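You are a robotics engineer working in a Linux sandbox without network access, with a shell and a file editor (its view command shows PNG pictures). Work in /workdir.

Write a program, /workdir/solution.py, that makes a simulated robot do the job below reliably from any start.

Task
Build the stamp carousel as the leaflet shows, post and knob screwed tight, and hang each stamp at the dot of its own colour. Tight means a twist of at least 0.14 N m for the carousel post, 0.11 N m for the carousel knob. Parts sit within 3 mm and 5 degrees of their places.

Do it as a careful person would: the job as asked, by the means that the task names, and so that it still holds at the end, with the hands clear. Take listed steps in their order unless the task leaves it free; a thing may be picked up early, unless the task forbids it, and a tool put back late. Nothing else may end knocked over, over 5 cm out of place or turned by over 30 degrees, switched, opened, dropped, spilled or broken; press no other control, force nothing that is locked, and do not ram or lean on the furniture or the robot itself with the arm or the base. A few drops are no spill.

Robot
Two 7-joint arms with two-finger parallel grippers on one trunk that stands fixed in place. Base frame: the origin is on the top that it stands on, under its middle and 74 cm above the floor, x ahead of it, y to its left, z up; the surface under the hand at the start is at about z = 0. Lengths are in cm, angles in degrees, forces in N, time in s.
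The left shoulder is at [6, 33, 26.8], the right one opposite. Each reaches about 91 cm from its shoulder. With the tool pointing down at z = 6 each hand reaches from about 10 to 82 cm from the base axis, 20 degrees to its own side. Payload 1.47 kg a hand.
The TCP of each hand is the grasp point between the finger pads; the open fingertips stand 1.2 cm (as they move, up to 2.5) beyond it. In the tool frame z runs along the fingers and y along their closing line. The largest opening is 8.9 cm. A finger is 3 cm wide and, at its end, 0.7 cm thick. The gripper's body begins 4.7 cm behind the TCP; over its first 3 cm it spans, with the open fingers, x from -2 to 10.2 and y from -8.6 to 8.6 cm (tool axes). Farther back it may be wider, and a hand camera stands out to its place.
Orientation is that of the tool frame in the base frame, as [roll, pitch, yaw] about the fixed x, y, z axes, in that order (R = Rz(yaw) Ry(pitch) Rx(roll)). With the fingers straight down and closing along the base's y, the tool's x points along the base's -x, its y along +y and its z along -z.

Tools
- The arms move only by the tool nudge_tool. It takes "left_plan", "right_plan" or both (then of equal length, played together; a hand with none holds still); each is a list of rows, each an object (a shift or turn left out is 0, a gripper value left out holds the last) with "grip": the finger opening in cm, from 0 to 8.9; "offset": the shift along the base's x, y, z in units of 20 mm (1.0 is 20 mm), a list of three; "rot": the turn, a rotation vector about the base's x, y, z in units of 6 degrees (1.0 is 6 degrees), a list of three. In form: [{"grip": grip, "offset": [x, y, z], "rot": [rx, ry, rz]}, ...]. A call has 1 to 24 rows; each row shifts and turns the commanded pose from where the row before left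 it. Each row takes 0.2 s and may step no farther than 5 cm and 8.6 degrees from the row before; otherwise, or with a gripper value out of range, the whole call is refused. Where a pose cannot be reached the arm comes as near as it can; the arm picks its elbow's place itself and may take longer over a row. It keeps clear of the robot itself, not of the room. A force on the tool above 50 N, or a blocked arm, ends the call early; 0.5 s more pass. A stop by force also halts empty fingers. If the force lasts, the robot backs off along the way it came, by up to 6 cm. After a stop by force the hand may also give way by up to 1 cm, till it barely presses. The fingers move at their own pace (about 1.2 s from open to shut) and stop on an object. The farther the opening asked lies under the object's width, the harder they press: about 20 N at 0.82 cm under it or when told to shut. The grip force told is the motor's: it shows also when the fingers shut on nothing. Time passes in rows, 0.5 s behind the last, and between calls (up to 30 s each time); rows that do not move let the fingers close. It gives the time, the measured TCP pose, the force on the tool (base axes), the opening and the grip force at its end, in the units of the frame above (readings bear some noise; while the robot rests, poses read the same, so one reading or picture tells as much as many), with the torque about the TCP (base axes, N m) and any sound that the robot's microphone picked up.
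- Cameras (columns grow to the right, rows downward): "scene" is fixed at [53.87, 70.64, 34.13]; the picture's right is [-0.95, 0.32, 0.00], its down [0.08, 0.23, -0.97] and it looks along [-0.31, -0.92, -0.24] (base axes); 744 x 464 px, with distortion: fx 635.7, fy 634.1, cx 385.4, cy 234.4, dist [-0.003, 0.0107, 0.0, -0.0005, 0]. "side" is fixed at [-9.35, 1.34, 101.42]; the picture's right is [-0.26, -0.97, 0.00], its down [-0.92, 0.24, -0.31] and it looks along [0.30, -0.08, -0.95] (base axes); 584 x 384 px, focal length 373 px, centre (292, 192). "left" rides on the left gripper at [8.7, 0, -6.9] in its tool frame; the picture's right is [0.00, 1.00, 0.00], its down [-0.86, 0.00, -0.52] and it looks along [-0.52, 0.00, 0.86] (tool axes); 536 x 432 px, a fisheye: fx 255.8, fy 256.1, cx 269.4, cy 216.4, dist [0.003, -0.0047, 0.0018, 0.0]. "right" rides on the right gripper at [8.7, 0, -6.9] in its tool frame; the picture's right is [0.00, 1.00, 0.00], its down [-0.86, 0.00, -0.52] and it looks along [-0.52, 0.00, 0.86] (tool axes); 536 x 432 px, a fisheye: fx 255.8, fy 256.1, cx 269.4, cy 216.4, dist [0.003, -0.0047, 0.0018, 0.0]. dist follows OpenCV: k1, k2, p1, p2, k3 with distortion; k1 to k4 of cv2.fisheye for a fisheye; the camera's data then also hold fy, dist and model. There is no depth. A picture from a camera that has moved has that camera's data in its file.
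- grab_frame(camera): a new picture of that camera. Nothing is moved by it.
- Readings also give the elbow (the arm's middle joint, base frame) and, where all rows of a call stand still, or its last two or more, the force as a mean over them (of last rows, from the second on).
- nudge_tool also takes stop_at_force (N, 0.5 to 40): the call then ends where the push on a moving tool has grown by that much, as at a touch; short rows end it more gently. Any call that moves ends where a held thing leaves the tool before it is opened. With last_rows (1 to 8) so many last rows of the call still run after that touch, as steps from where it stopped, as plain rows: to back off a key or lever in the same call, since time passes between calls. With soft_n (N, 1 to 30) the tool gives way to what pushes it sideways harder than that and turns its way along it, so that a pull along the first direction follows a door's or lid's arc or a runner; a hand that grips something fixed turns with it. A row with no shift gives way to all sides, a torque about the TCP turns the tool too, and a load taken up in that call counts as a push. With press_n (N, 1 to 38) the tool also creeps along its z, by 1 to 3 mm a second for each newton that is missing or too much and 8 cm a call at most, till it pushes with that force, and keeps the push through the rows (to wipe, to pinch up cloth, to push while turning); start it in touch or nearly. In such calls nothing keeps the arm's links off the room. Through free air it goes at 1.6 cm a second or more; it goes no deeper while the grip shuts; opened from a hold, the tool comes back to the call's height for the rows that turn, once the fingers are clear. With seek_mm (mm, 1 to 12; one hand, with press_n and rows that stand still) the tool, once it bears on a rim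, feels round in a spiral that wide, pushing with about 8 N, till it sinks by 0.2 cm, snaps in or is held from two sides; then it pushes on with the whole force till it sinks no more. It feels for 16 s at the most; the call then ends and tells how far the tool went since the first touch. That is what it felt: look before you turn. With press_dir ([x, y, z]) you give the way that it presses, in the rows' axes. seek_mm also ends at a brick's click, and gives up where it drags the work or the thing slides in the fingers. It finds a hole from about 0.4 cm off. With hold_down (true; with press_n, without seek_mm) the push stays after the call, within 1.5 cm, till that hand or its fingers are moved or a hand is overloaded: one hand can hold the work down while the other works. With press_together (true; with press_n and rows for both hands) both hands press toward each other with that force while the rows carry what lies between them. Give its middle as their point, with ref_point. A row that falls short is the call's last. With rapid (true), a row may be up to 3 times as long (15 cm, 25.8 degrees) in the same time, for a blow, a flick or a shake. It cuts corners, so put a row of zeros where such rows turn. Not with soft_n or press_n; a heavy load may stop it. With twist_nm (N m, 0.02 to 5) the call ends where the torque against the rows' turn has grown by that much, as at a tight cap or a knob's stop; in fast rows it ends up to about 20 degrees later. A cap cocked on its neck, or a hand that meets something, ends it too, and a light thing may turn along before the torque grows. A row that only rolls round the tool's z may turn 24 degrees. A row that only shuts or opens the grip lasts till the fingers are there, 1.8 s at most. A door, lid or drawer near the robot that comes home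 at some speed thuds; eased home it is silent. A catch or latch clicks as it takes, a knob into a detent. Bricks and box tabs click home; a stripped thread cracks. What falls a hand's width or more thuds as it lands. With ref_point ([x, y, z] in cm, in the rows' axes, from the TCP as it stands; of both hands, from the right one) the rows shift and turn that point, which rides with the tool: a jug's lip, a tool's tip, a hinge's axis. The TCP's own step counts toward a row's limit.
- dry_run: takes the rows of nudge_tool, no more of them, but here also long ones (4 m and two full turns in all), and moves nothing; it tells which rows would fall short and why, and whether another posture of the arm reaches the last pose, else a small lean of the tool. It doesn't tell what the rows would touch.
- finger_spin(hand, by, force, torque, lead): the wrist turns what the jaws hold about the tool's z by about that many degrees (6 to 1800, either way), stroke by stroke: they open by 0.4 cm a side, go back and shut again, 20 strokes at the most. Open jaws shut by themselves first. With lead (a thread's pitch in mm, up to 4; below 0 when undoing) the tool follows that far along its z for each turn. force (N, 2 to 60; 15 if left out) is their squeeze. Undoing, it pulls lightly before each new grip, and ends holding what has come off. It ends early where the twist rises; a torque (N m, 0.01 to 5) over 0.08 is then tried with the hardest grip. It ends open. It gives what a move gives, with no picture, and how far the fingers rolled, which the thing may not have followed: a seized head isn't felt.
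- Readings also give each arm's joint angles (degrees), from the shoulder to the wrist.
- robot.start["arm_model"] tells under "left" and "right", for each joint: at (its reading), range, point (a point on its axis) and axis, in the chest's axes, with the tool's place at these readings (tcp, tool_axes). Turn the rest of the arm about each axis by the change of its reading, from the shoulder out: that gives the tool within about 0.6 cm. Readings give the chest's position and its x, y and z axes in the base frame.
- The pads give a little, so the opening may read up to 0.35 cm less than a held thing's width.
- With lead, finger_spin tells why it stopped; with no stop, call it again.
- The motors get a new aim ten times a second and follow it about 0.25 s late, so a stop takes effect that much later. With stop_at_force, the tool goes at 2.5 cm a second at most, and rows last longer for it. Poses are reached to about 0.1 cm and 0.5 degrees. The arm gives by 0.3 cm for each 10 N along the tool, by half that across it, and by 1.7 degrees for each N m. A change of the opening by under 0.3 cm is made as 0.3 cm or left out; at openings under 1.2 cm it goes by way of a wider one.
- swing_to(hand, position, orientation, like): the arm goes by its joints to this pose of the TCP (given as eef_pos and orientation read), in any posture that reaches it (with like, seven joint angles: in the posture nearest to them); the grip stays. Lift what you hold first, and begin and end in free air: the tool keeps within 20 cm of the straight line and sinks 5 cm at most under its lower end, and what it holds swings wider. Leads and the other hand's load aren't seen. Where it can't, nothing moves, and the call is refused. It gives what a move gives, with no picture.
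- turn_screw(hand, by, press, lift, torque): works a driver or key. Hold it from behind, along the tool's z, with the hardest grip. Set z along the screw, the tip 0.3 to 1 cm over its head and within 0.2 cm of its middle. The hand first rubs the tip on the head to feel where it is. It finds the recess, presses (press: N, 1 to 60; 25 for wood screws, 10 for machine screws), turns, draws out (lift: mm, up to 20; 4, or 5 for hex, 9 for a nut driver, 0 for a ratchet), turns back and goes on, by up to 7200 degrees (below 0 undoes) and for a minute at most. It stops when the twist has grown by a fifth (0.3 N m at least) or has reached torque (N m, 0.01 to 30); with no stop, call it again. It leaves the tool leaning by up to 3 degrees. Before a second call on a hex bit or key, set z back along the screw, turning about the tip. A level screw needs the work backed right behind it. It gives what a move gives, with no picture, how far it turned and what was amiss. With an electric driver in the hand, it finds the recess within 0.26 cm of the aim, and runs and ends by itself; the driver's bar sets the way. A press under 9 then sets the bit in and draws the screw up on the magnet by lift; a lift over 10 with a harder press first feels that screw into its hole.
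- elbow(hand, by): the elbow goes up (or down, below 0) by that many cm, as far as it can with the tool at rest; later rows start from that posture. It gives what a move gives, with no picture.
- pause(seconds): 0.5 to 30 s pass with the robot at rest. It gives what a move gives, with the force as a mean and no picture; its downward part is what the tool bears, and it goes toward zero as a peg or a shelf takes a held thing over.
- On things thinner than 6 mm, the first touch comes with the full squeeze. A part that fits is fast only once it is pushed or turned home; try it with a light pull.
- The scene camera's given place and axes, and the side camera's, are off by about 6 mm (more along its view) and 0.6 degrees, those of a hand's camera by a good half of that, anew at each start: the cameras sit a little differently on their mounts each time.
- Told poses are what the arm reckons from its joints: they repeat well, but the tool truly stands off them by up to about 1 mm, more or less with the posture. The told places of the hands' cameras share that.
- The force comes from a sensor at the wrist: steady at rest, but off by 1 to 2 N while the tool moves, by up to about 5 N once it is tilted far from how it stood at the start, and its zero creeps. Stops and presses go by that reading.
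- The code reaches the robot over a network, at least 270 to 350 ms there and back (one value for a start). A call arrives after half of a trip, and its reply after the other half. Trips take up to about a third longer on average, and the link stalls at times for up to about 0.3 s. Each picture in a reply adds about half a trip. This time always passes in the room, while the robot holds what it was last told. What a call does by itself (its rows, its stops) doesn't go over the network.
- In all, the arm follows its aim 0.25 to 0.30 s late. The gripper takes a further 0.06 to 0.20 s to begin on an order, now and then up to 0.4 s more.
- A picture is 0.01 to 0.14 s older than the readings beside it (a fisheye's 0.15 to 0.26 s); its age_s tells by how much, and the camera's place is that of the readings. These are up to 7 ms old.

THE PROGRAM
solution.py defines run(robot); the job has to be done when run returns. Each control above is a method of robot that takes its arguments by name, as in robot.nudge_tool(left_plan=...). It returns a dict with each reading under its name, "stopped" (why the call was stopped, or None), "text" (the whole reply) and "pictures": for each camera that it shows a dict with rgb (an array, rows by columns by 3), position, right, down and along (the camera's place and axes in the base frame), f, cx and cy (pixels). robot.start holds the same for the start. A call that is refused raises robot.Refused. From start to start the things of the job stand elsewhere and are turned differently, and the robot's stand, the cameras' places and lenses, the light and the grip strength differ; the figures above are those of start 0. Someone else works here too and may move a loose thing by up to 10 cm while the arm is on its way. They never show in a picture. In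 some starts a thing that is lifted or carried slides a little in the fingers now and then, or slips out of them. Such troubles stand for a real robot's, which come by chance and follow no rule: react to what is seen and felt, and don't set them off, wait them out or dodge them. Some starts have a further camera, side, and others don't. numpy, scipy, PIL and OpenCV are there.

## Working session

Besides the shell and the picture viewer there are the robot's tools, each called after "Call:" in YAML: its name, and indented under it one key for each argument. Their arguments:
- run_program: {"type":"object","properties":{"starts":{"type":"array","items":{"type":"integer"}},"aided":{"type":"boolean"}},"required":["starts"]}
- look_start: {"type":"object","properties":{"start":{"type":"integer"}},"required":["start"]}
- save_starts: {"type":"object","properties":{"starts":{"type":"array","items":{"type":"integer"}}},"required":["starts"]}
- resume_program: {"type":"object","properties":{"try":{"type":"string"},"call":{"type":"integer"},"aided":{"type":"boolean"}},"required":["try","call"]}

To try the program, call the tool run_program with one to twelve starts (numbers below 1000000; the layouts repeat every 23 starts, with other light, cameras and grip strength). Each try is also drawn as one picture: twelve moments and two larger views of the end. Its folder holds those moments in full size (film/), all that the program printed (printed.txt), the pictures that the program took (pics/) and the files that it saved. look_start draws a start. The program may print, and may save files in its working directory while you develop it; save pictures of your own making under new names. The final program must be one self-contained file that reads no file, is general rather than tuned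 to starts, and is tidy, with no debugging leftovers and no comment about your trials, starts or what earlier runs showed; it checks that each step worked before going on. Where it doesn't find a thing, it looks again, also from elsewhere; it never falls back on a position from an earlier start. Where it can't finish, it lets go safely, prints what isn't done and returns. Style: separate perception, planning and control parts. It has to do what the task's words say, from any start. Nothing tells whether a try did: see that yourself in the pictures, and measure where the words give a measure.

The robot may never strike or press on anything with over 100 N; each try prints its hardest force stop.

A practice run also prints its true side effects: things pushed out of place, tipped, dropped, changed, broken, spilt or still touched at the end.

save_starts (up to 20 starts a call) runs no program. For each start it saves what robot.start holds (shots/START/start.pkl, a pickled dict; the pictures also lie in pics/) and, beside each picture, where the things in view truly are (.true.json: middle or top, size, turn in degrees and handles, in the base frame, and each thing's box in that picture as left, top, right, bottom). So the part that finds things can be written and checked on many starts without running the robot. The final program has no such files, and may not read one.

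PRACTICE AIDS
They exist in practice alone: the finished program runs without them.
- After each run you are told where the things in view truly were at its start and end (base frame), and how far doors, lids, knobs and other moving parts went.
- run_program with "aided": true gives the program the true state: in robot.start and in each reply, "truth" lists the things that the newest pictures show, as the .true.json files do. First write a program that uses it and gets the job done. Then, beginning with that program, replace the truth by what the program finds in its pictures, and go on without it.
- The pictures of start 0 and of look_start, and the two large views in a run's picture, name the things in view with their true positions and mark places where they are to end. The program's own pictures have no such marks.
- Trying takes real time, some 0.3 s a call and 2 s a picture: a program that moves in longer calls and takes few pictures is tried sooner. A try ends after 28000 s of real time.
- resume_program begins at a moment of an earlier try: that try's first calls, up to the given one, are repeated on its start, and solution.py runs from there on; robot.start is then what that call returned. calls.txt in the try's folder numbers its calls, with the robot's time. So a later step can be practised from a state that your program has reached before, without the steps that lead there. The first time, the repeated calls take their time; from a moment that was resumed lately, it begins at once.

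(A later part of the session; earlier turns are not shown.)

Call:
run_program:
  starts: [0,5,6,8,9,10]
  aided: true

```text
start 0: the program ran to its end; ended at 1903 s after 881 calls; force stops 0; side effects: none; picture: runs/024_start0/film.png
truly, at the start (base frame, cm): carousel foot middle [36.2, -13.7, 1.4], turned -167.0 degrees; spacer tube middle [50.0, -21.6, 3.1], turned 51.0 degrees; large fork disc middle [42.9, 8.7, 1.1], turned -83.0 degrees; black knob stamp middle [30.0, 7.7, 3.4], turned 59.0 degrees; yellow knob stamp middle [15.8, 18.9, 3.4], turned -64.0 degrees; blue knob stamp middle [35.1, -25.2, 3.4], turned -2.0 degrees; orange knob stamp middle [21.8, 1.6, 3.4], turned -119.0 degrees; white knob stamp middle [20.0, -36.1, 3.4], turned -61.0 degrees; green knob stamp middle [41.0, -28.3, 3.4], turned -12.0 degrees; purple knob stamp middle [21.3, -21.3, 3.4], turned -135.0 degrees; red knob stamp middle [29.3, 16.4, 3.4], turned 70.0 degrees; small fork disc middle [43.5, -39.8, 1.1], turned -89.0 degrees; pink knob stamp middle [27.0, -35.1, 3.1], turned 7.0 degrees; teal knob stamp middle [19.0, -4.3, 3.1], turned 63.0 degrees; brown knob stamp middle [27.7, -40.1, 3.1], turned -174.0 degrees; grey knob stamp middle [8.2, 1.1, 3.1], turned -20.0 degrees
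truly, at the end (base frame, cm): carousel foot middle [36.1, -13.7, 1.4], turned -167.0 degrees; spacer tube middle [36.1, -13.7, 12.9], turned 30.0 degrees; large fork disc middle [36.0, -13.7, 8.7], turned -33.0 degrees; black knob stamp middle [32.5, -19.0, 6.7], turned -34.0 degrees; yellow knob stamp middle [37.3, -20.0, 6.7], turned 11.0 degrees; blue knob stamp middle [41.5, -17.1, 6.7], turned 61.0 degrees; orange knob stamp middle [42.4, -12.3, 6.7], turned 101.0 degrees; white knob stamp middle [39.5, -8.2, 6.7], turned 146.0 degrees; green knob stamp middle [34.8, -7.3, 6.7], turned -169.0 degrees; purple knob stamp middle [30.6, -10.0, 6.7], turned -124.0 degrees; red knob stamp middle [29.5, -15.0, 6.7], turned -77.0 degrees; small fork disc middle [36.1, -13.7, 17.1], turned -33.0 degrees; pink knob stamp middle [33.6, -17.4, 15.4], turned -30.0 degrees; teal knob stamp middle [39.8, -16.1, 15.4], turned 56.0 degrees; brown knob stamp middle [38.5, -9.9, 15.4], turned 147.0 degrees; grey knob stamp middle [32.3, -11.2, 15.4], turned -123.0 degrees
Trying to screw the post tight: the post does not take the twist.
Trying to hang the white stamp: the arm has no free way there.
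Trying to hang the black stamp: the black stamp hangs off its place.
Trying to hang the grey stamp: the arm has no free way there.
Trying to hang the grey stamp: the part slipped out of the fingers.
The carousel is built and all stamps hang.
cpu 107 s, calls 881

start 5: the program ran to its end; ended at 1229 s after 506 calls; force stops 0; side effects: none; picture: runs/024_start5/film.png
truly, at the start (base frame, cm): carousel foot middle [35.4, -10.0, 1.4], turned -102.0 degrees; spacer tube middle [46.0, -33.9, 3.1], turned -142.0 degrees; large fork disc middle [41.8, 10.8, 1.1], turned -95.0 degrees; black knob stamp middle [18.0, 3.6, 3.4], turned 9.0 degrees; yellow knob stamp middle [25.4, 11.1, 3.4], turned -150.0 degrees; blue knob stamp middle [22.7, -9.8, 3.4], turned -77.0 degrees; orange knob stamp middle [24.2, 0.9, 3.4], turned 177.0 degrees; white knob stamp middle [28.1, -44.0, 3.4], turned -156.0 degrees; green knob stamp middle [29.6, -27.6, 3.4], turned -94.0 degrees; purple knob stamp middle [22.2, -23.6, 3.4], turned -21.0 degrees; red knob stamp middle [19.2, 20.5, 3.4], turned 53.0 degrees; small fork disc middle [41.4, -24.8, 1.1], turned -90.0 degrees; pink knob stamp middle [28.6, -34.1, 3.1], turned -178.0 degrees; teal knob stamp middle [19.6, -4.3, 3.1], turned -16.0 degrees; brown knob stamp middle [22.5, -39.6, 3.1], turned -86.0 degrees; grey knob stamp middle [12.4, 7.1, 3.1], turned 162.0 degrees
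truly, at the end (base frame, cm): carousel foot middle [35.4, -10.0, 1.4], turned -104.0 degrees; spacer tube middle [35.4, -10.0, 12.9], turned -151.0 degrees; large fork disc middle [35.4, -10.0, 8.7], turned -169.0 degrees; black knob stamp middle [34.2, -3.7, 6.7], turned -169.0 degrees; yellow knob stamp middle [30.1, -6.4, 6.7], turned -125.0 degrees; blue knob stamp middle [28.9, -11.3, 6.7], turned -80.0 degrees; orange knob stamp middle [31.6, -15.4, 6.7], turned -34.0 degrees; white knob stamp middle [36.6, -16.5, 6.7], turned 10.0 degrees; green knob stamp middle [40.7, -13.6, 6.7], turned 55.0 degrees; purple knob stamp middle [41.8, -8.9, 6.7], turned 100.0 degrees; red knob stamp middle [39.1, -4.7, 6.7], turned 146.0 degrees; small fork disc middle [35.4, -10.0, 17.1], turned -161.0 degrees; pink knob stamp middle [34.0, -5.7, 15.4], turned -160.0 degrees; teal knob stamp middle [31.2, -11.5, 15.4], turned -69.0 degrees; brown knob stamp middle [36.9, -14.3, 15.4], turned 19.0 degrees; grey knob stamp middle [39.7, -8.5, 15.4], turned 109.0 degrees
Trying to put the small disc on: the fingers did not find the small disc.
The carousel is built and all stamps hang.
cpu 80 s, calls 506

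start 6: the program ran to its end; ended at 2345 s after 1039 calls; force stops 0; side effects: none; picture: runs/024_start6/film.png
truly, at the start (base frame, cm): carousel foot middle [25.7, -4.2, 1.4], turned -70.0 degrees; spacer tube middle [38.3, 1.0, 3.1], turned -80.0 degrees; large fork disc middle [36.9, 16.8, 1.1], turned 3.0 degrees; black knob stamp middle [19.8, 8.0, 3.4], turned -85.0 degrees; yellow knob stamp middle [8.6, 17.7, 3.4], turned 81.0 degrees; blue knob stamp middle [24.0, -17.1, 3.4], turned 37.0 degrees; orange knob stamp middle [10.9, 6.1, 3.4], turned -47.0 degrees; white knob stamp middle [26.6, -39.6, 3.4], turned -179.0 degrees; green knob stamp middle [39.2, -11.5, 3.4], turned -100.0 degrees; purple knob stamp middle [8.6, -13.1, 3.4], turned -140.0 degrees; red knob stamp middle [16.5, 22.8, 3.4], turned 92.0 degrees; small fork disc middle [43.1, -24.2, 1.1], turned -36.0 degrees; pink knob stamp middle [27.7, -25.3, 3.1], turned -120.0 degrees; teal knob stamp middle [25.4, 7.4, 3.1], turned -88.0 degrees; brown knob stamp middle [13.7, -27.8, 3.1], turned -85.0 degrees; grey knob stamp middle [16.4, 17.1, 3.1], turned -113.0 degrees
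truly, at the end (base frame, cm): carousel foot middle [25.9, -3.9, 1.4], turned -79.0 degrees; spacer tube middle [25.9, -3.9, 12.9], turned -109.0 degrees; large fork disc middle [25.9, -3.9, 8.7], turned 29.0 degrees; black knob stamp middle [29.2, -9.7, 6.7], turned 27.0 degrees; yellow knob stamp middle [32.3, -5.6, 6.7], turned 74.0 degrees; blue knob stamp middle [31.6, -0.7, 6.7], turned 119.0 degrees; orange knob stamp middle [27.5, 2.3, 6.7], turned 165.0 degrees; white knob stamp middle [22.7, 1.8, 6.7], turned -150.0 degrees; green knob stamp middle [19.6, -2.2, 6.7], turned -106.0 degrees; purple knob stamp middle [20.3, -7.1, 6.7], turned -60.0 degrees; red knob stamp middle [24.0, -10.2, 6.7], turned -17.0 degrees; small fork disc middle [25.9, -3.9, 17.1], turned 39.0 degrees; pink knob stamp middle [28.7, -7.4, 15.4], turned 39.0 degrees; teal knob stamp middle [28.2, -1.8, 11.0], turned 123.0 degrees; brown knob stamp middle [13.8, -28.4, 3.1], turned -97.0 degrees; grey knob stamp middle [22.3, -6.8, 15.4], turned -50.0 degrees
Trying to hang the teal stamp: the teal stamp is not on the carousel.
Trying to hang the teal stamp: the teal stamp is nowhere to be seen.
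Trying to hang the brown stamp: a move ended early: it fell short.
Trying to hang the brown stamp: the part slipped out of the fingers.
Stopping: not all stamps would go to their places.
Not done: teal stamp not in place, brown stamp not in place.
cpu 309 s, calls 1039

start 8: the program ran to its end; ended at 908 s after 353 calls; force stops 0; side effects: none; picture: runs/024_start8/film.png
truly, at the start (base frame, cm): carousel foot middle [33.4, -11.1, 1.4], turned -86.0 degrees; spacer tube middle [42.4, -8.1, 3.1], turned -37.0 degrees; large fork disc middle [40.9, 6.3, 1.1], turned -87.0 degrees; black knob stamp middle [22.2, 10.3, 3.4], turned -89.0 degrees; yellow knob stamp middle [18.8, 16.9, 3.4], turned -25.0 degrees; blue knob stamp middle [21.4, -15.1, 3.4], turned 145.0 degrees; orange knob stamp middle [16.8, -1.6, 3.4], turned -27.0 degrees; white knob stamp middle [14.3, -39.9, 3.4], turned 38.0 degrees; green knob stamp middle [27.5, -31.8, 3.4], turned -60.0 degrees; purple knob stamp middle [28.2, -24.0, 3.4], turned 170.0 degrees; red knob stamp middle [27.8, 13.4, 3.4], turned 169.0 degrees; small fork disc middle [42.4, -28.6, 1.1], turned -127.0 degrees; pink knob stamp middle [13.8, -24.0, 3.1], turned 51.0 degrees; teal knob stamp middle [23.7, 0.9, 3.1], turned -79.0 degrees; brown knob stamp middle [20.3, -41.5, 3.1], turned -90.0 degrees; grey knob stamp middle [10.7, 3.7, 3.1], turned 137.0 degrees
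truly, at the end (base frame, cm): carousel foot middle [33.4, -11.2, 1.4], turned -87.0 degrees; spacer tube middle [40.1, -41.9, 3.1], turned -82.0 degrees; large fork disc middle [33.5, -11.2, 8.7], turned -100.0 degrees; black knob stamp middle [27.0, -10.0, 6.7], turned -101.0 degrees; yellow knob stamp middle [28.2, -14.8, 6.7], turned -55.0 degrees; blue knob stamp middle [32.3, -17.7, 6.7], turned -10.0 degrees; orange knob stamp middle [37.2, -16.4, 6.7], turned 35.0 degrees; white knob stamp middle [14.3, -39.9, 3.4], turned 38.0 degrees; green knob stamp middle [38.7, -7.5, 6.7], turned 125.0 degrees; purple knob stamp middle [34.6, -4.8, 6.7], turned 169.0 degrees; red knob stamp middle [29.8, -5.8, 6.7], turned -145.0 degrees; small fork disc middle [42.4, -28.6, 1.1], turned -127.0 degrees; pink knob stamp middle [13.8, -24.0, 3.1], turned 51.0 degrees; teal knob stamp middle [23.7, 0.9, 3.1], turned -79.0 degrees; brown knob stamp middle [20.3, -41.5, 3.1], turned -90.0 degrees; grey knob stamp middle [10.7, 3.7, 3.1], turned 137.0 degrees
Trying to hang the white stamp: the white stamp can't be moved to a free spot.
Stopping: not all stamps would go to their places.
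Not done: spacer not in place, small disc not in place, knob not in place, white stamp not in place, teal stamp not in place, brown stamp not in place, grey stamp not in place, pink stamp not in place, knob not tight.
cpu 57 s, calls 353

start 9: the program ran to its end; ended at 2063 s after 1029 calls; force stops 0; side effects: none; picture: runs/024_start9/film.png
truly, at the start (base frame, cm): carousel foot middle [32.3, -9.4, 1.4], turned -97.0 degrees; spacer tube middle [20.7, -5.7, 3.1], turned 77.0 degrees; large fork disc middle [39.5, 7.4, 1.1], turned -88.0 degrees; black knob stamp middle [21.8, 10.7, 3.4], turned -122.0 degrees; yellow knob stamp middle [24.6, 17.5, 3.4], turned 48.0 degrees; blue knob stamp middle [30.2, -21.8, 3.4], turned -81.0 degrees; orange knob stamp middle [17.3, 1.8, 3.4], turned -174.0 degrees; white knob stamp middle [23.1, -23.8, 3.4], turned 159.0 degrees; green knob stamp middle [28.3, -30.5, 3.4], turned -22.0 degrees; purple knob stamp middle [9.5, -15.8, 3.4], turned -160.0 degrees; red knob stamp middle [32.7, 21.0, 3.4], turned 113.0 degrees; small fork disc middle [42.2, -31.9, 1.1], turned -113.0 degrees; pink knob stamp middle [4.5, -18.7, 3.1], turned -96.0 degrees; teal knob stamp middle [27.0, 4.8, 3.1], turned 65.0 degrees; brown knob stamp middle [29.2, -38.4, 3.1], turned 96.0 degrees; grey knob stamp middle [10.5, 4.3, 3.1], turned 169.0 degrees
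truly, at the end (base frame, cm): carousel foot middle [32.3, -9.4, 1.4], turned -98.0 degrees; spacer tube middle [32.3, -9.3, 12.9], turned 101.0 degrees; large fork disc middle [32.3, -9.4, 8.7], turned -98.0 degrees; black knob stamp middle [25.9, -8.4, 6.7], turned -98.0 degrees; yellow knob stamp middle [27.0, -13.2, 6.7], turned -53.0 degrees; blue knob stamp middle [31.3, -15.7, 6.7], turned -9.0 degrees; orange knob stamp middle [36.2, -14.6, 6.7], turned 37.0 degrees; white knob stamp middle [38.6, -10.3, 6.7], turned 80.0 degrees; green knob stamp middle [37.5, -5.4, 6.7], turned 127.0 degrees; purple knob stamp middle [33.3, -2.8, 6.7], turned 172.0 degrees; red knob stamp middle [28.4, -4.2, 6.7], turned -143.0 degrees; small fork disc middle [32.3, -9.3, 17.1], turned -101.0 degrees; pink knob stamp middle [4.5, -18.7, 3.1], turned -96.0 degrees; teal knob stamp middle [27.0, 4.8, 3.1], turned 65.0 degrees; brown knob stamp middle [29.2, -38.4, 3.1], turned 96.0 degrees; grey knob stamp middle [10.5, 4.3, 3.1], turned 169.0 degrees
Trying to hang the white stamp: the white stamp hangs off its place.
Trying to hang the red stamp: the red stamp hangs off its place.
Trying to put the knob on: the knob does not go down to its seat.
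Stopping: could not put the knob on.
Not done: knob not in place, teal stamp not in place, brown stamp not in place, grey stamp not in place, pink stamp not in place, knob not tight.
cpu 79 s, calls 1029

start 10: the program ran to its end; ended at 780 s after 343 calls; force stops 0; side effects: none; picture: runs/024_start10/film.png
truly, at the start (base frame, cm): carousel foot middle [27.6, -4.4, 1.4], turned 176.0 degrees; spacer tube middle [39.4, -8.9, 3.1], turned -141.0 degrees; large fork disc middle [38.2, 16.4, 1.1], turned -82.0 degrees; black knob stamp middle [24.8, 14.2, 3.4], turned -162.0 degrees; yellow knob stamp middle [13.8, 15.1, 3.4], turned 14.0 degrees; blue knob stamp middle [32.4, -15.6, 3.4], turned -136.0 degrees; orange knob stamp middle [10.8, -5.9, 3.4], turned -99.0 degrees; white knob stamp middle [5.8, -23.4, 3.4], turned 48.0 degrees; green knob stamp middle [30.4, -21.9, 3.4], turned 105.0 degrees; purple knob stamp middle [24.9, -26.0, 3.4], turned -16.0 degrees; red knob stamp middle [22.8, 23.6, 3.4], turned 130.0 degrees; small fork disc middle [43.6, -23.5, 1.1], turned 95.0 degrees; pink knob stamp middle [16.8, -11.8, 3.1], turned -47.0 degrees; teal knob stamp middle [19.4, 5.7, 3.1], turned -78.0 degrees; brown knob stamp middle [18.9, -34.4, 3.1], turned 162.0 degrees; grey knob stamp middle [9.6, 2.7, 3.1], turned 124.0 degrees
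truly, at the end (base frame, cm): carousel foot middle [27.6, -4.4, 1.4], turned 176.0 degrees; spacer tube middle [39.4, -8.9, 3.1], turned -141.0 degrees; large fork disc middle [27.7, -4.5, 8.7], turned -100.0 degrees; black knob stamp middle [21.3, -3.3, 6.7], turned -101.0 degrees; yellow knob stamp middle [22.4, -8.3, 6.7], turned -56.0 degrees; blue knob stamp middle [26.5, -11.0, 6.7], turned -9.0 degrees; orange knob stamp middle [31.5, -9.9, 6.7], turned 35.0 degrees; white knob stamp middle [5.8, -23.4, 3.4], turned 48.0 degrees; green knob stamp middle [33.1, -0.8, 6.7], turned 125.0 degrees; purple knob stamp middle [28.8, 2.0, 6.7], turned 170.0 degrees; red knob stamp middle [23.9, 1.0, 6.7], turned -146.0 degrees; small fork disc middle [43.6, -23.5, 1.1], turned 95.0 degrees; pink knob stamp middle [16.8, -11.8, 3.1], turned -47.0 degrees; teal knob stamp middle [19.4, 5.7, 3.1], turned -78.0 degrees; brown knob stamp middle [18.9, -34.4, 3.1], turned 162.0 degrees; grey knob stamp middle [9.6, 2.7, 3.1], turned 124.0 degrees
Trying to hang the white stamp: the white stamp can't be moved to a free spot.
Stopping: not all stamps would go to their places.
Not done: spacer not in place, small disc not in place, knob not in place, white stamp not in place, teal stamp not in place, brown stamp not in place, grey stamp not in place, pink stamp not in place, knob not tight.
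cpu 57 s, calls 343
```

```bash
cd /workdir && cat src/28_find.py src/24_fit.py
```

```text
def tones(rgb):
    """Colours in the terms of PAINTS."""
    red, green, blue = np.moveaxis(np.log(rgb + 0.03), -1, 0)
    return np.stack([(red + green + blue) / 3, red - green, blue - green], -1)


def likeness(tone, paint):
    """From one where the tone is that of the paint to zero where it is clearly another."""
    middle, leeway = np.array(PAINTS[paint], np.float32)
    excess = (np.abs(tone - middle) - leeway).clip(0) / (0.35 * leeway + (0.0, 0.012, 0.015))
    return np.exp(-(excess ** 2).sum(-1))


class Evidence:
    """What several pictures together say of the space over a patch of the table."""
    CELL = 0.4

    def __init__(self, pictures, low, high):
        self.pictures = pictures
        self.points = grid(*(np.arange(a, b, self.CELL) for a, b in zip(low, high)))
        self._levels, self._layers = {}, {}

    def level(self, index):
        """For each picture the tones at that height, and where it shows them."""
        if index not in self._levels:
            points = self.points + (index + 0.5) * self.CELL * UP
            self._levels[index] = (
                np.array([tones(picture.colours(points)) for picture in self.pictures]),
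                np.array([picture.shows(points) for picture in self.pictures]))
        return self._levels[index]

    def layer(self, paint, index):
        """The share of the pictures that show the paint at each point of that height."""
        if (paint, index) not in self._layers:
            tone, seen = self.level(index)
            self._layers[paint, index] = ((likeness(tone, paint) * seen).sum(0) / seen.sum(0).clip(2)).astype(np.float32)
        return self._layers[paint, index]

    def _mean_over(self, paint, offsets):
        width, depth = self.points.shape[:2]
        total = np.zeros((width, depth), np.float32)
        for i, j, k in np.floor(offsets / self.CELL + (0.5, 0.5, 0)).astype(int):
            if abs(i) < width and abs(j) < depth:
                total[max(-i, 0):width - max(i, 0), max(-j, 0):depth - max(j, 0)] += self.layer(paint, max(k, 0))[
                    max(i, 0):width + min(i, 0), max(j, 0):depth + min(j, 0)]
        return total / len(offsets)

    def matches(self, shape, rest, free):
        """The likeliest poses of a shape that rests in that way, with their scores."""
        probes = [(paint, rest(points)) for paint, points in shape.probes]
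        probes += [("plate" if rest is ON_PLATE else "bare", surround(shape, rest) + floor_of(rest) * UP)]
        period = shape.period if rest.tilt < 1 or rest.tilt > 179 else 360
        reach = max(norm(points[:, :2]).max() for _, points in probes)
        best, yaws = np.full(free.shape, -np.inf), np.zeros(free.shape)
        for yaw in np.arange(0, max(period, 1), np.clip(50 / reach, 5, 20)):
            score = np.mean([np.log(0.08 + self._mean_over(paint, points @ turn(UP, yaw).T))
                             for paint, points in probes], 0)
            yaws[score > best] = yaw
            best = np.maximum(best, score)
        peaks = np.argwhere(free & (best == ndimage.maximum_filter(best, 7)))
        peaks = peaks[np.argsort(-best[tuple(peaks.T)])[:3]]
        return [(np.exp(best[i, j]), Pose.upright(*self.points[i, j, :2], yaw=yaws[i, j]) @ rest) for i, j in peaks]


def floor_of(rest):
    return rest.pos[2] if rest is ON_PLATE else 0.0


@functools.lru_cache(maxsize=None)
def surround(shape, rest):
    """Points on the table just round a resting shape."""
    hulls = [cv2.convexHull(rest(points)[:, :2].astype(np.float32)) for _, points in shape.filling]
    plan = np.vstack(hulls)[:, 0]
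    around = np.random.default_rng(0).uniform(plan.min(0) - 1.5, plan.max(0) + 1.5, (600, 2))
    apart = np.array([min(-cv2.pointPolygonTest(hull, point, True) for hull in hulls) for point in around])
    return np.pad(scattered(around[(apart > 0.5) & (apart < 1.0)], 20), ((0, 0), (0, 1)))


def best_views(thing, pictures, count=5):
    """The pictures that show the thing largest."""
    points = thing.pose(np.vstack([points for _, points in thing.shape.probes]))
    size = [picture.shows(points).mean() / norm(picture.camera.pos - thing.pose.pos) for picture in pictures]
    return [pictures[i] for i in np.argsort(size)[::-1][:count] if size[i] > 0]


def paint_match(thing, pictures, others=()):
    """How well the pictures show the thing's paints where they belong. Dots may bear a sheen."""
    shares = []
    for paint, points in thing.shape.probes:
        points, own = thing.pose(points), [solid for solid in thing.shape.solids if solid.paint in (paint, "sheet")]
        rgb = np.vstack([picture.colours(points)[picture.shows(points, [thing, *others], own)] for picture in pictures])
        sheens = (0.0, 0.15, 0.3) if len(points) == 1 else (0.0,)
        if len(rgb):
            shares.append(np.max([likeness(tones((rgb - sheen).clip(0)), paint) for sheen in sheens], 0).mean())
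    return float(np.exp(np.log(0.08 + np.array(shares)).mean())) if shares else 0.0


def has_vanished(thing, picture, others):
    """Whether the picture shows bare table where the thing should be."""
    points = thing.pose(np.vstack([points for _, points in thing.shape.probes]))
    seen = picture.shows(points, others)
    return (seen.mean() > 0.8 and likeness(tones(picture.colours(points[seen])), "bare").mean() > 0.7
            and paint_match(thing, [picture], others) < 0.35)


def read_label(stamp, pictures, others=()):
    """The stamp with its front on the side that looks less like bare wood."""
    along = np.linspace(-1, 1, 7) * (stamp.shape.length / 2 - 0.6)
    lead = stamp.label
    for side, picture in itertools.product((1, -1), pictures):
        face = stamp.pose([(side * 0.98, y, z) for y in along for z in (0.55, 0.72, 0.9)])
        ray, seen = picture.camera.pos - face.mean(0), picture.shows(face, [stamp, *others])
        pixels = picture.focal[0] * side * (ray @ stamp.pose.rot[:, 0]) / (ray @ ray)
        if pixels > 1.5 and seen.mean() > 0.5:
            _, red, blue = tones(picture.colours(face[seen])).mean(0)
            lead += side * np.clip(0.27 - (red - blue), -0.1, 0.1) * min(pixels - 1.5, 4.0)
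    return replace(stamp, pose=stamp.pose @ Pose.upright(0, 0, yaw=0 if lead >= 0 else 180), label=abs(lead))


def fit_on_table(thing, pictures, reach, others=()):
    """Fit a resting thing, which can only slide and turn. Returns it with a score up to about one."""
    turns = thing.shape.period or not thing.stands
    span, frame = (reach, reach, 0, 0, 0, 16 if turns else 0), Pose.upright(*thing.middle[:2])
    best = fit(thing, pictures, span, frame, others)
    if isinstance(thing.shape, Stamp) and thing.stands and best.support < 0.6:
        turned = [best.at(best.pose @ Pose.upright(0, 0, yaw=yaw)) for yaw in (-60, -30, 30, 60, 90)]
        best = max([best] + [fit(stamp, pictures, span, frame, others) for stamp in turned], key=lambda t: t.support)
    return best, best.support * paint_match(best, pictures, others)


def fit_on_post(disc, pictures, others):
    """Fit a mounted disc, which spins and rocks.

    Its dots tell which fork is which, but only pictures from several sides show them reliably;
    with fewer, the disc is taken to have turned as little as may be.
    """
    def spun(thing, angle):
        return thing.at(thing.pose @ Pose.upright(0, 0, yaw=angle))

    best = fit(disc, pictures, (0.15, 0.15, 0.12, 2.5, 2.5, 10), others=others)
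    if best.support < 0.55:
        rough = max((fit(spun(disc, angle), pictures, (0.7, 0.7, 0, 0, 0, 10), others=others)
                     for angle in np.arange(0, disc.shape.bearings[1], 15)), key=lambda thing: thing.support)
        again = fit(rough, pictures, (0.15, 0.15, 0.12, 2.5, 2.5, 3), others=others)
        best = again if again.support > best.support + 0.05 else best
    alike = [spun(best, angle) for angle in disc.shape.bearings]
    if len(pictures) > 3:
        return max(alike, key=lambda thing: paint_match(thing, pictures, others))
    return min(alike, key=lambda thing: abs(wrap(thing.pose.yaw - disc.pose.yaw)))


def fit_in_hand(load, picture):
    """Fit a held thing, given in the tool's frame.

    One picture says little about depth, so the thing is taken to sit as it was gripped, but for a
    small slide along its axis, unless the picture plainly shows it elsewhere between the pads.
    """
    shape, thing, closing = load.shape, load.at(picture.tool @ load.pose), picture.tool.rot[:, 1]
    axis = unit(thing.pose.axis - (thing.pose.axis @ closing) * closing)
    frame = Pose(picture.tool((0, 0, PAD_DEPTH)), np.column_stack([np.cross(closing, axis), closing, axis]))
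    swing, spin = min(3.0, 14.0 / max(shape.handle.height, shape.radius)), 12 if shape.period else 0
    near = fit(thing, [picture], (0.3 if shape in DISC_OF.values() else 0, 0.06, 0.4, 0.5, swing, spin), frame)
    far = fit(thing, [picture], (0.9, 0.06, 1.2, 0.5, 9, spin), frame)
    slid = far.support > near.support + 0.15 and norm(far.hull - near.hull).max() > 0.45
    best = far if slid else near
    return best.at(picture.tool.inverse() @ best.pose) if best.support > 0.35 else replace(load, support=best.support)


def find(shape, evidence, known, rests):
    """The best match for the shape where no known thing is, and its score; None and 0 if none."""
    barrels = barrels_of(known)
    matches = sorted((match for rest in rests for match in evidence.matches(
        shape, rest, barrel_distance(evidence.points + (floor_of(rest) + 0.7) * UP, barrels) > 0.1)),
        key=lambda match: -match[0])
    found = [(None, 0.0)]
    for score, pose in matches[:4]:
        if score > 0.25 and score > 0.7 * matches[0][0]:
            thing = Thing(shape, pose)
            found.append(fit_on_table(thing, best_views(thing, evidence.pictures), 0.9, known))
    return max(found, key=lambda pair: pair[1])


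class Clutter:
    """Whatever else stands on the table: the space through which no picture shows bare table."""
    LEVELS = range(1, 36, 2)

    def __init__(self, evidence, known, room):
        ground = evidence.points + 0.6 * UP
        solid = (barrel_distance(ground, barrels_of(known)) > 1.6) & (room.distance(ground) > 1.5)
        layers = []
        for index in self.LEVELS:
            tone, seen = evidence.level(index)
            bare = ((likeness(tone, "bare") > 0.5) & seen).sum(0)
            solid = ndimage.binary_opening(solid & (seen.sum(0) > 1) & (bare <= 0.15 * seen.sum(0)), np.ones((2, 2)))
            layers.append(ndimage.maximum_filter(solid, 2)[::2, ::2])
        self.cell, self.corner = 2 * evidence.CELL, ground[0, 0]
        free = ~np.stack(layers, -1)
        self.field = ndimage.distance_transform_edt(free) * self.cell - 0.6 if not free.all() else free * 100.0

    def distance(self, points):
        cells = (points - self.corner) / self.cell
        inside = cells.clip(0, np.array(self.field.shape) - 1)
        return np.hypot(ndimage.map_coordinates(self.field, np.moveaxis(inside, -1, 0), order=1).clip(0),
                        norm(cells - inside) * self.cell)


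def barrels_of(things):
    """The enclosing cylinders of things, in the base frame."""
    return np.vstack([np.zeros((0, 7))] + [
        np.column_stack([thing.pose(b[:, :3]), thing.pose(b[:, 3:6]), b[:, 6]])
        for thing in things for b in [thing.shape.barrels]])


def barrel_distance(points, barrels):
    """Distance from each point to the nearest of the cylinders."""
    if not len(barrels):
        return np.full(points.shape[:-1], np.inf)
    middle, along = (barrels[:, :3] + barrels[:, 3:6]) / 2, barrels[:, 3:6] - barrels[:, :3]
    height = points @ unit(along).T - (middle * unit(along)).sum(1)
    squared = (points ** 2).sum(-1)[..., None] - 2 * points @ middle.T + (middle ** 2).sum(1) - height ** 2
    out, over = np.sqrt(squared.clip(0)) - barrels[:, 6], np.abs(height) - norm(along) / 2
    return (np.hypot(out.clip(0), over.clip(0)) + np.maximum(out, over).clip(None, 0)).min(-1)
@dataclass(frozen=True)
class Thing:
    """A shape at a pose.

    support is the share of its outline that pictures bore out, and label is the weight of what
    has been seen of a stamp's label facing the way that the pose says.
    """
    shape: Shape
    pose: Pose
    support: float = 0.0
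    label: float = 0.0

    def at(self, pose):
        return replace(self, pose=pose)

    @property
    def middle(self):
        return self.pose(self.shape.height / 2 * UP)

    @property
    def hull(self):
        return self.pose(self.shape.hull)

    @property
    def handles(self):
        return [self.shape.handle] if self.stands else self.shape.side_handles

    @property
    def stands(self):
        return self.pose.tilt < 20


class Trace:
    """The outline of a thing as one picture should show it, and the edges that lie near it."""
    FAINT = 0.035

    def __init__(self, thing, picture, others, reach):
        eye = picture.camera.pos
        points, normals = thing.shape.outline(thing.pose.inverse()(eye))
        points, normals = thing.pose(points), normals @ thing.pose.rot.T
        seen = picture.shows(points + 0.06 * normals, [thing]) & picture.shows(points, others)
        self.picture, self.points, normals = picture, points[seen], normals[seen]
        self.pixels = picture.project(self.points)
        along = unit(picture.project(self.points + 0.02 * unit(np.cross(normals, eye - self.points))) - self.pixels)
        self.normals = along[:, ::-1] * (1, -1)
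        self.reach = int(np.ceil(reach)) + 1
        steps = np.arange(-self.reach - 1, self.reach + 2)[:, None, None]
        strip = picture.sample(self.pixels[:, None, None] + steps * self.normals[:, None, None]
                               + np.array([-1.2, 0, 1.2])[:, None] * along[:, None, None])
        line = strip.mean(2)
        self.slope = norm(line[:, 2:] - line[:, :-2]) / 2
        askew = norm(strip[:, 1:-1, 2] - strip[:, 1:-1, 0]) / 2.4
        contrast = (self.slope - 0.6 * askew).clip(0) / (line[:, 1:-1].mean(2) + 0.25)
        self.strength = contrast ** 2 / (contrast ** 2 + self.FAINT ** 2)

    def shifts(self, moved, camera=None):
        """How far the outline would move across itself, in pixels."""
        return ((self.picture.project(moved, camera) - self.pixels) * self.normals).sum(-1)

    def edges(self, doubt):
        """For each point the offset of its likeliest edge, and how much that edge counts."""
        before, here, after = self.slope[:, :-2], self.slope[:, 1:-1], self.slope[:, 2:]
        offsets = (np.arange(1 - self.reach, self.reach)
                   + (0.5 * (before - after) / np.minimum(before - 2 * here + after, -1e-6)).clip(-0.5, 0.5))
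        weight = ((here >= before) & (here >= after)) * self.strength[:, 1:-1] * np.exp(-0.5 * (offsets / doubt) ** 2)
        best = (weight * np.sqrt(here)).argmax(1)[:, None]
        return tuple(np.take_along_axis(a, best, 1)[:, 0] for a in (offsets, weight))


def displaced(frame, step):
    """The motion given by a shift and a turn (six numbers) in the frame's own axes."""
    return frame @ Pose(step[:3], Rotation.from_rotvec(step[3:], degrees=True).as_matrix()) @ frame.inverse()


def sensitivity(traces, frame):
    """Pixels of outline shift for each of the six ways of displacing a thing."""
    steps = 0.01 * np.eye(6)
    return np.vstack([np.column_stack([trace.shifts(displaced(frame, step)(trace.points)) / 0.01 for step in steps])
                      for trace in traces])


def best_vote(traces, jacobian, span, rng):
    """The displacement within the span that lays most of the outline on edges."""
    count = {1: 100, 2: 900, 3: 2500}.get(np.count_nonzero(span), 4000)
    steps = rng.uniform(-1, 1, (count, 6)) * span
    steps[0] = 0
    reach = traces[0].reach
    strength = np.vstack([trace.strength * np.sqrt(trace.slope / ndimage.maximum_filter1d(trace.slope + 1e-6, 5, 1))
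                          for trace in traces])
    strength = ndimage.gaussian_filter1d(strength, 0.3 + reach / 14, 1) - 0.5 * ndimage.uniform_filter1d(strength, 9, 1)
    some = rng.permutation(len(strength))[:500]
    offsets = np.round(steps @ jacobian[some].T).astype(int).clip(-reach, reach) + reach
    return steps[strength[some, offsets].mean(1).argmax()]


def fit(thing, pictures, span, frame=None, others=()):
    """Move a thing till its outline lies on the pictures' edges.

    span tells how far it may be off along and about the three axes of the frame,
    which is the thing's own unless another is given.
    """
    rng, span = np.random.default_rng(0), np.array(span, float)
    frame, total = frame or thing.pose, np.zeros(6)
    reach = 2.0
    for share, doubt in ((0, 0), (1, 0), (0.3, 0), (0, 1.5), (0, 1.0), (0, 0.8), (0, 0.8)):
        traces = [Trace(thing, picture, others, max(reach * share, 3)) for picture in pictures]
        if sum(len(trace.points) for trace in traces) < 12:
            return replace(thing, support=0.0)
        jacobian = sensitivity(traces, frame)
        if doubt:
            offsets, weight = (np.concatenate(column) for column in zip(*(trace.edges(doubt) for trace in traces)))
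            prior = np.diag(4 / (span + 1e-6) ** 2)
            step = np.linalg.solve(jacobian.T * weight @ jacobian + prior,
                                   jacobian.T @ (weight * offsets) - prior @ total)
        elif share:
            step = best_vote(traces, jacobian, span * share, rng)
        else:
            reach = min(40.0, np.percentile(norm(jacobian * span), 90))
            continue
        motion = displaced(frame, step)
        thing, frame, total = thing.at(motion @ thing.pose), motion @ frame, total + step
    return replace(thing, support=float(weight.mean()))
```

```bash
cd /workdir && cat src/10_kit.py
```

```text
# Colours as (lightness, red over green, blue over green): logarithms, against the bare table.
# Each has a middle value and the leeway on either side of it.
PAINTS = {
    "bare": ((0.0, 0.0, 0.0), (0.45, 0.015, 0.02)), "dark": ((-1.55, -0.02, 0.02), (0.8, 0.06, 0.1)),
    "wood": ((-0.72, 0.19, -0.3), (0.45, 0.1, 0.2)), "sheet": ((-0.3, -0.04, 0.09), (0.35, 0.03, 0.05)),
    "plate": ((-0.4, -0.1, 0.14), (0.35, 0.03, 0.04)), "steel": ((-0.52, -0.02, 0.02), (0.24, 0.05, 0.07)),
    "blue": ((-0.7, -0.5, 0.95), (0.4, 0.29, 0.42)), "orange": ((-0.65, 0.68, -1.2), (0.4, 0.2, 0.7)),
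    "white": ((0.1, -0.01, 0.02), (0.35, 0.03, 0.04)), "green": ((-0.93, -1.0, -0.75), (0.4, 0.48, 0.35)),
    "purple": ((-0.7, 0.6, 1.0), (0.4, 0.29, 0.4)), "red": ((-0.82, 1.3, -0.06), (0.45, 0.55, 0.18)),
    "black": ((-1.2, 0.0, -0.01), (0.5, 0.06, 0.11)), "yellow": ((-0.48, 0.13, -1.5), (0.47, 0.07, 0.8)),
    "teal": ((-0.65, -1.35, 0.04), (0.4, 0.69, 0.08)), "brown": ((-1.05, 0.34, -0.3), (0.28, 0.08, 0.16)),
    "grey": ((-0.58, -0.035, 0.05), (0.22, 0.025, 0.045)), "pink": ((-0.23, 0.56, 0.33), (0.3, 0.13, 0.1))}
UPRIGHT = Pose(np.zeros(3))
ON_PLATE = Pose(1.2 * UP)


def lying(height, tilt=90.0, spin=0.0):
    """A resting pose with the axis tipped toward x and its lower end that high."""
    return Pose(height * UP, turn((0, 1, 0), tilt) @ turn(UP, spin))


ANY_LEAN = (0, -20, 20, -40, 40, -55, 55)


@dataclass(frozen=True)
class Handle:
    """Where a part is gripped: how high on its axis, how wide it is there, the tool's leans, the
    least height for the fingertips, and the sides that the hand's camera may be on."""
    height: float
    width: float
    leans: tuple = ANY_LEAN
    floor: float = 0.3
    sides: tuple = tuple(range(0, 360, 15))


class Shape:
    """A part of the kit. It stands on z = 0 with its axis along z.

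    barrels are cylinders (end, end, radius) that enclose it, and period is the least turn about z
    after which it looks the same (0: any). It stands in one of the poses stands and is gripped by
    its handle; it may come to lie in one of falls and is then gripped by one of its side_handles.
    """

    def __init__(self, name, solids, barrels, handle=None, side_handles=(), stands=(UPRIGHT,), falls=(), period=0):
        self.name, self.solids, self.period = name, solids, period
        self.handle, self.side_handles, self.stands, self.falls = handle, side_handles or [handle], stands, falls
        self.barrels = np.array([np.r_[a, b, radius] for a, b, radius in barrels], float)
        self.height = max(solid.high[2] for solid in solids)

    def outline(self, eye):
        return tuple(np.vstack(column) for column in zip(*(solid.outline(eye) for solid in self.solids)))

    def filling(self):
        """Points strewn through each painted solid."""
        rng = np.random.default_rng(0)
        strewn = [(solid, rng.uniform(solid.low, solid.high, (1500, 3))) for solid in self.solids if solid.paint]
        return [(solid, points[solid.contains(points)]) for solid, points in strewn]

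    def hull(self):
        """Points that span the part."""
        return scattered(np.vstack([points for _, points in self.filling]), 36)

    def radius(self):
        return norm(self.hull[:, :2]).max() + 0.1

    def probes(self):
        """Points well inside the part, with the paint that they show from every side."""
        found = []
        for solid, points in self.filling:
            margin = np.minimum(0.35, 0.3 * (solid.high - solid.low))
            for shift in np.vstack([np.diag(margin), -np.diag(margin)]):
                points = points[((points + shift > solid.low) & (points + shift < solid.high)).all(1)]
                points = points[solid.contains(points + shift)]
            found.append((solid.paint, scattered(points, 24 if solid.paint == "sheet" else 10)))
        return found


def scattered(points, count):
    """Some of the points, as far from each other as may be."""
    chosen, apart = [], norm(points - points.mean(0))
    for _ in range(count):
        chosen.append(points[apart.argmax()])
        apart = np.minimum(apart, norm(points - chosen[-1]))
    return np.array(chosen)


def barrel(radius, bottom, top):
    return bottom * UP, top * UP, radius


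class Stamp(Shape):
    """A knob stamp; its label faces along x."""
    WIDTH, BLOCK_TOP, KNOB_RADIUS = 1.9, 1.3, 1.12

    def __init__(self, colour, length, knob_bottom, top):
        self.length, self.knob_bottom = length, knob_bottom
        r, droop = self.KNOB_RADIUS, np.degrees((length / 2 - self.KNOB_RADIUS) / (top - 2.0))
        knob = Handle(top - 1.05, 2.25, floor=knob_bottom + 0.5)
        super().__init__(f"{colour} stamp", [
            Prism("wood", rectangle(self.WIDTH, length), 0.15, self.BLOCK_TOP),
            Lathe(None, (0.4, 1.0), (0.4, knob_bottom + 0.3)),
            Lathe(colour, (r - 0.25, knob_bottom), (r, knob_bottom + 0.35), (r, top - 0.72),
                  (r - 0.22, top - 0.25), (r - 0.72, top))],
            [((0, -length / 2, 0.65), (0, length / 2, 0.65), 1.15), barrel(0.4, 0, top), barrel(r, knob_bottom, top)],
            knob, [knob, Handle(0.7, self.WIDTH, sides=(90, 270)), Handle(0.7, length, sides=(0, 180))],
            falls=[lying(0.95, 88.0), lying(length / 2 + 0.2, 90.0 + droop, 90.0)], period=180)


class ForkDisc(Shape):
    """A disc with a hub and a fork for each stamp; colours run anticlockwise from x."""
    THICKNESS, HUB_TOP, DOT_RADIUS = 0.22, 2.2, 0.76

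    def __init__(self, name, reach, core, hub, leans, colours, stamp_size):
        self.reach, self.colours = reach, colours
        self.stamps = [Stamp(colour, *stamp_size) for colour in colours]
        self.seat = reach - 1.57
        self.bearings = np.arange(len(colours)) * 360 / len(colours)
        self.dots = heading(self.bearings) * (reach - 3.55) + self.THICKNESS * UP
        arm, slot, root = 1.26, 0.48, reach - 2.1
        half = [(np.sqrt(core ** 2 - arm ** 2), arm), (reach - 0.25, arm), (reach, arm - 0.2), (reach, slot + 0.25),
                (reach - 0.5, slot), (root + 0.3, slot), (root + 0.05, slot / 2)]
        fork = np.array([(x, -y, 0) for x, y in half] + [(x, y, 0) for x, y in half[::-1]])
        plan = np.vstack([fork @ turn(UP, bearing).T for bearing in self.bearings])[:, :2]
        super().__init__(name, [
            Prism("sheet", plan, 0.0, self.THICKNESS), Lathe("dark", (hub, 0.0), (hub, self.HUB_TOP)),
            Circles(self.dots, self.DOT_RADIUS), Circles([self.HUB_TOP * UP], 0.52)],
            [barrel(reach, 0, 0.3), barrel(hub, 0, self.HUB_TOP)], Handle(1.4, 2 * hub, leans, 0.5), period=360)

    def probes(self):
        return super().probes + [(colour, dot[None]) for colour, dot in zip(self.colours, self.dots)]

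    def place_of(self, stamp):
        """How the stamp hangs in its fork: block across the fork, label outward."""
        bearing = self.bearings[self.stamps.index(stamp)]
        return Pose(self.seat * heading(bearing) + (self.THICKNESS - stamp.knob_bottom) * UP, turn(UP, bearing))


FOOT = Shape("foot", [Lathe("dark", (5.7, 0.0), (6.0, 0.3), (6.0, 0.95), (1.5, 1.8)),
                      Lathe(None, (0.38, 1.7), (0.38, 2.8))], [barrel(6.0, 0, 1.8), barrel(0.4, 0, 2.8)])
POST = Shape("post", [Lathe("steel", (1.2, 0.0), (1.2, 5.8)), Lathe("steel", (0.48, 5.6), (0.48, 16.35)),
                      Lathe(None, (0.3, 16.2), (0.3, 17.3))],
             [barrel(1.2, 0, 5.8), barrel(0.5, 0, 16.35), barrel(0.3, 0, 17.3)],
             Handle(11.65, 1.0), [Handle(4.6, 2.4)], stands=(UPRIGHT, ON_PLATE), falls=[lying(1.2)])
COLLAR = Handle(2.6, 2.4, (-46, -54, 66))
SPACER = Shape("spacer", [Lathe("dark", (1.03, 0.0), (1.03, 6.2)), Circles([6.2 * UP], 0.53)], [barrel(1.05, 0, 6.2)],
               Handle(4.25, 2.1), stands=(UPRIGHT, ON_PLATE), falls=[lying(1.03)])
KNOB = Shape("knob", [Lathe("dark", (0.85, 0.0), (0.85, 1.3)),
                      Lathe("dark", (1.3, 1.25), (1.5, 1.45), (1.5, 2.2), (1.25, 2.45))], [barrel(1.5, 0, 2.45)],
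             Handle(1.65, 3.0, ANY_LEAN[:5]), stands=(UPRIGHT, ON_PLATE), falls=[lying(1.5), lying(2.45, 180.0)])
PEG_PLATE = Shape("peg plate", [Prism("plate", rectangle(10.4, 5.0), 0.0, 1.2)],
                  [((-5.2, y, 0.6), (5.2, y, 0.6), 0.8) for y in (-1.8, -0.6, 0.6, 1.8)], period=180)
LARGE_DISC = ForkDisc("large disc", 8.1, 4.0, 1.2, (40, 48),
                      ["blue", "orange", "white", "green", "purple", "red", "black", "yellow"], (4.0, 4.55, 6.65))
SMALL_DISC = ForkDisc("small disc", 6.1, 2.2, 1.15, (0, 20), ["teal", "brown", "grey", "pink"], (3.0, 3.95, 6.1))
DISC_OF = {stamp: disc for disc in (LARGE_DISC, SMALL_DISC) for stamp in disc.stamps}
KIT = [FOOT, PEG_PLATE, POST, LARGE_DISC, SMALL_DISC, *DISC_OF, SPACER, KNOB]

# The stack on the foot: the height of each part's lower end, and of the tip that it goes over.
SEAT = {POST: 1.8, LARGE_DISC: 7.6, SPACER: 9.8, SMALL_DISC: 16.0, KNOB: 18.3}
TIP = {shape: FOOT.height if shape is POST else SEAT[POST] + POST.height for shape in SEAT}
```

```bash
cd /workdir && cat dev/tr.sh; grep -n "put the knob on" -A22 runs/024_start9/trace.txt | head -40 | cut -c1-170; echo; grep "screw the post" -A40 runs/024_start0/trace.txt | grep -v "^--" | awk 'NR<14 || NR%6==0' | head -34 | cut -c1-190
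```

```text
#!/bin/bash
# tr.sh run start from-pattern [lines]
f=$(ls -d /workdir/runs/$(printf %03d $1)_start$2)/trace.txt
sed -n "/$3/,\$p" $f | sed 's/ heard None//; s/{"right joints allow.*//; s/ stamp//; s/  */ /g; s/ lab 0.00//; s/stopped (right hand): //' | cut -c1-${5:-170} | head -${4:-60}
154:[399] ===== put the knob on cpu 70 clock 907.3
155-[404] refit knob True d [-0.   -0.01 -0.  ] yaw 0.0 tilt 0.0 sup 0.96 paint 1.08 lab 0.00
156-[404] take knob [ 20.86 -16.04   0.  ] y0.0 t0.0 side -45 lean 40 w 3.0 exit 1
157-[412] inhand knob d [-1.05  0.02  0.55] [-0.01  1.65 -0.01] sup 0.89
158-[412] refit small disc True d [ 0.06 -0.05 -0.03] yaw 0.0 tilt 2.0 sup 0.57 paint 0.64 lab 0.00
159-[446]   ~ nudge_tool  stopped in row 20 (right hand): the force on the tool changed by as mu heard None [33.05, -9.7, 22.8] [0.1, 0.3, -0.1] {}
160-[446] lower -0.19 xy [ 0.5  -0.22] F [ 0.1  0.3 -0.1]
161-[452] caught False [[-0.7, 0.7, -1.1], [-0.4, 0.3, -1.1]]
162-[467]   ~ nudge_tool  stopped in row 20 (right hand): the force on the tool changed by as mu heard None [32.43, -9.19, 22.89] [-0.5, 0.7, -0.2] {}
163-[467] lower -0.10 xy [-0.12  0.29] F [-0.5  0.7 -0.2]
164-[473] caught False [[-0.3, 0.7, -0.7], [-0.4, 0.5, -1.0]]
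165:[488] PRINT Trying to put the knob on: the knob does not go down to its seat.
166-[493] inhand knob d [-0.08 -0.    0.11] [ 0.01 -2.03 -0.  ] sup 0.88
167-[493] refit small disc True d [-0.1   0.06 -0.03] yaw -3.2 tilt 1.8 sup 0.55 paint 0.63 lab 0.00
168-[524]   ~ nudge_tool  stopped in row 21 (right hand): the force on the tool changed by as mu heard None [32.77, -9.6, 22.91] [-0.8, 0.4, -0.2] {}
169-[524] lower -0.17 xy [ 0.4 -0.2] F [-0.8  0.4 -0.2]
170-[530] caught False [[-0.6, 0.5, -0.7], [-1.0, 0.9, -0.6]]
171-[548]   ~ nudge_tool  stopped in row 21 (right hand): the force on the tool changed by as mu heard None [32.52, -9.69, 22.89] [-1.1, 0.7, -0.4] {}
172-[548] lower -0.19 xy [ 0.15 -0.29] F [-1.1  0.7 -0.4]
173-[554] caught False [[-0.9, 0.9, -1.1], [-1.0, 0.9, -1.1]]
174:[565] PRINT Trying to put the knob on: the knob does not go down to its seat.
175-[570] inhand knob d [-0.02  0.02  0.03] [-0.03 -0.48 -0.03] sup 0.83
176-[570] refit small disc True d [-0.01 -0.03  0.  ] yaw -0.2 tilt 2.2 sup 0.54 paint 0.64 lab 0.00
177-[608]   ~ nudge_tool  stopped in row 23 (right hand): the force on the tool changed by as mu heard None [32.76, -9.51, 22.93] [-1.3, 1.1, -0.2] {}
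178-[608] lower -0.18 xy [ 0.38 -0.11] F [-1.3  1.1 -0.2]
179-[614] caught False [[-0.9, 0.9, -1.1], [-1.1, 1.1, -1.1]]
180-[633]   ~ nudge_tool  stopped in row 21 (right hand): the force on the tool changed by as mu heard None [32.47, -9.66, 22.91] [-0.8, 1.1, -0.4] {}
181-[633] lower -0.20 xy [ 0.09 -0.26] F [-0.8  1.1 -0.4]
182-[639] caught False [[-1.3, 1.2, -0.7], [-0.5, 0.9, -1.4]]
183:[650] PRINT Trying to put the knob on: the knob does not go down to its seat.
184-[655] inhand knob d [-0.03 -0.01  0.04] [ 0.01 -0.17  0.01] sup 0.83
185-[655] refit small disc True d [ 0.03  0.05 -0.  ] yaw -0.4 tilt 1.5 sup 0.52 paint 0.63 lab 0.00
186-[711]   ~ nudge_tool  stopped in row 22 (right hand): the force on the tool changed by as mu heard None [32.5, -9.63, 22.92] [-1.2, 1.1, -0.6] {}
187-[711] lower -0.23 xy [ 0.08 -0.32] F [-1.2  1.1 -0.6]
188-[717] caught False [[-0.8, 1.1, -1.0], [-0.9, 0.7, -1.3]]
189:[727] PRINT Trying to put the knob on: the knob does not go down to its seat.
190-[732] inhand knob d [-0.02  0.04  0.03] [-0.06 -0.44 -0.05] sup 0.79
191-[732] refit small disc True d [-0.02 -0.04  0.01] yaw 0.1 tilt 1.8 sup 0.53 paint 0.56 lab 0.00
192-[771]   ~ nudge_tool  stopped in row 22 (right hand): the force on the tool changed by as mu heard None [32.19, -9.44, 22.89] [-1.0, 1.4, -0.8] {}
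193-[771] lower -0.28 xy [-0.22 -0.11] F [-1.   1.4 -0.8]

[72] ===== screw the post tight cpu 33 clock 170.7
[73]   ~ finger_spin   heard None [36.15, -13.71, 15.55] [0.2, 0.3, 0.0] {'fingers rolled': 720.0, 'strokes': 8}
[79] refit foot True d [-0.   -0.13 -0.  ] yaw 0.0 tilt 0.0 sup 0.87 paint 1.08 lab 0.00
[84]   wrench 0.037 0.027 F [-3.5  0.6  0.6]
[86]   wrench 0.047 0.015 F [-3.   1.   0.3]
[88]   wrench 0.029 0.029 F [-3.9  1.   0.9]
[90]   wrench -0.036 -0.056 F [-2.9  0.6  0. ]
[92]   wrench -0.004 0.037 F [-3.5  1.1  0.5]
[94]   wrench 0.067 0.026 F [-3.   1.1  0.7]
[96]   wrench -0.004 0.017 F [-3.1  1.4  0.3]
[98]   wrench 0.007 0.017 F [-3.4  1.3  0.6]
[100]   wrench 0.005 -0.025 F [-2.9  1.1  0.5]
[102]   wrench 0.039 0.039 F [-3.6  1.8  0.2]
[118]   wrench 0.028 0.029 F [-2.4  0.3  3.7]
[130]   wrench 0.055 0.076 F [-3.5  1.8  0.9]
[148]   wrench 0.026 0.027 F [-2.5  2.   0.2]
[160]   wrench -0.039 -0.050 F [-1.2  3.5  0.1]
[203] PRINT Trying to screw the post tight: the post does not take the twist.
[228]   wrench 0.173 0.102 F [-0.3  0.4  0.5]
[240]   wrench 0.163 0.113 F [-0.6 -0.3  0.4]
[258]   wrench 0.134 0.072 F [-0.5 -0.5  0.4]
[270]   wrench 0.207 0.155 F [-1.8 -1.8  2. ]
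[288]   wrench 0.232 0.233 F [-1.1 -0.6  0.3]
[309]   ~ nudge_tool  stopped in row 13 (right hand): the force on the tool changed by as mu heard None [36.29, -14.02, 11.04] [0.2, 1.1, -0.2] {}
```

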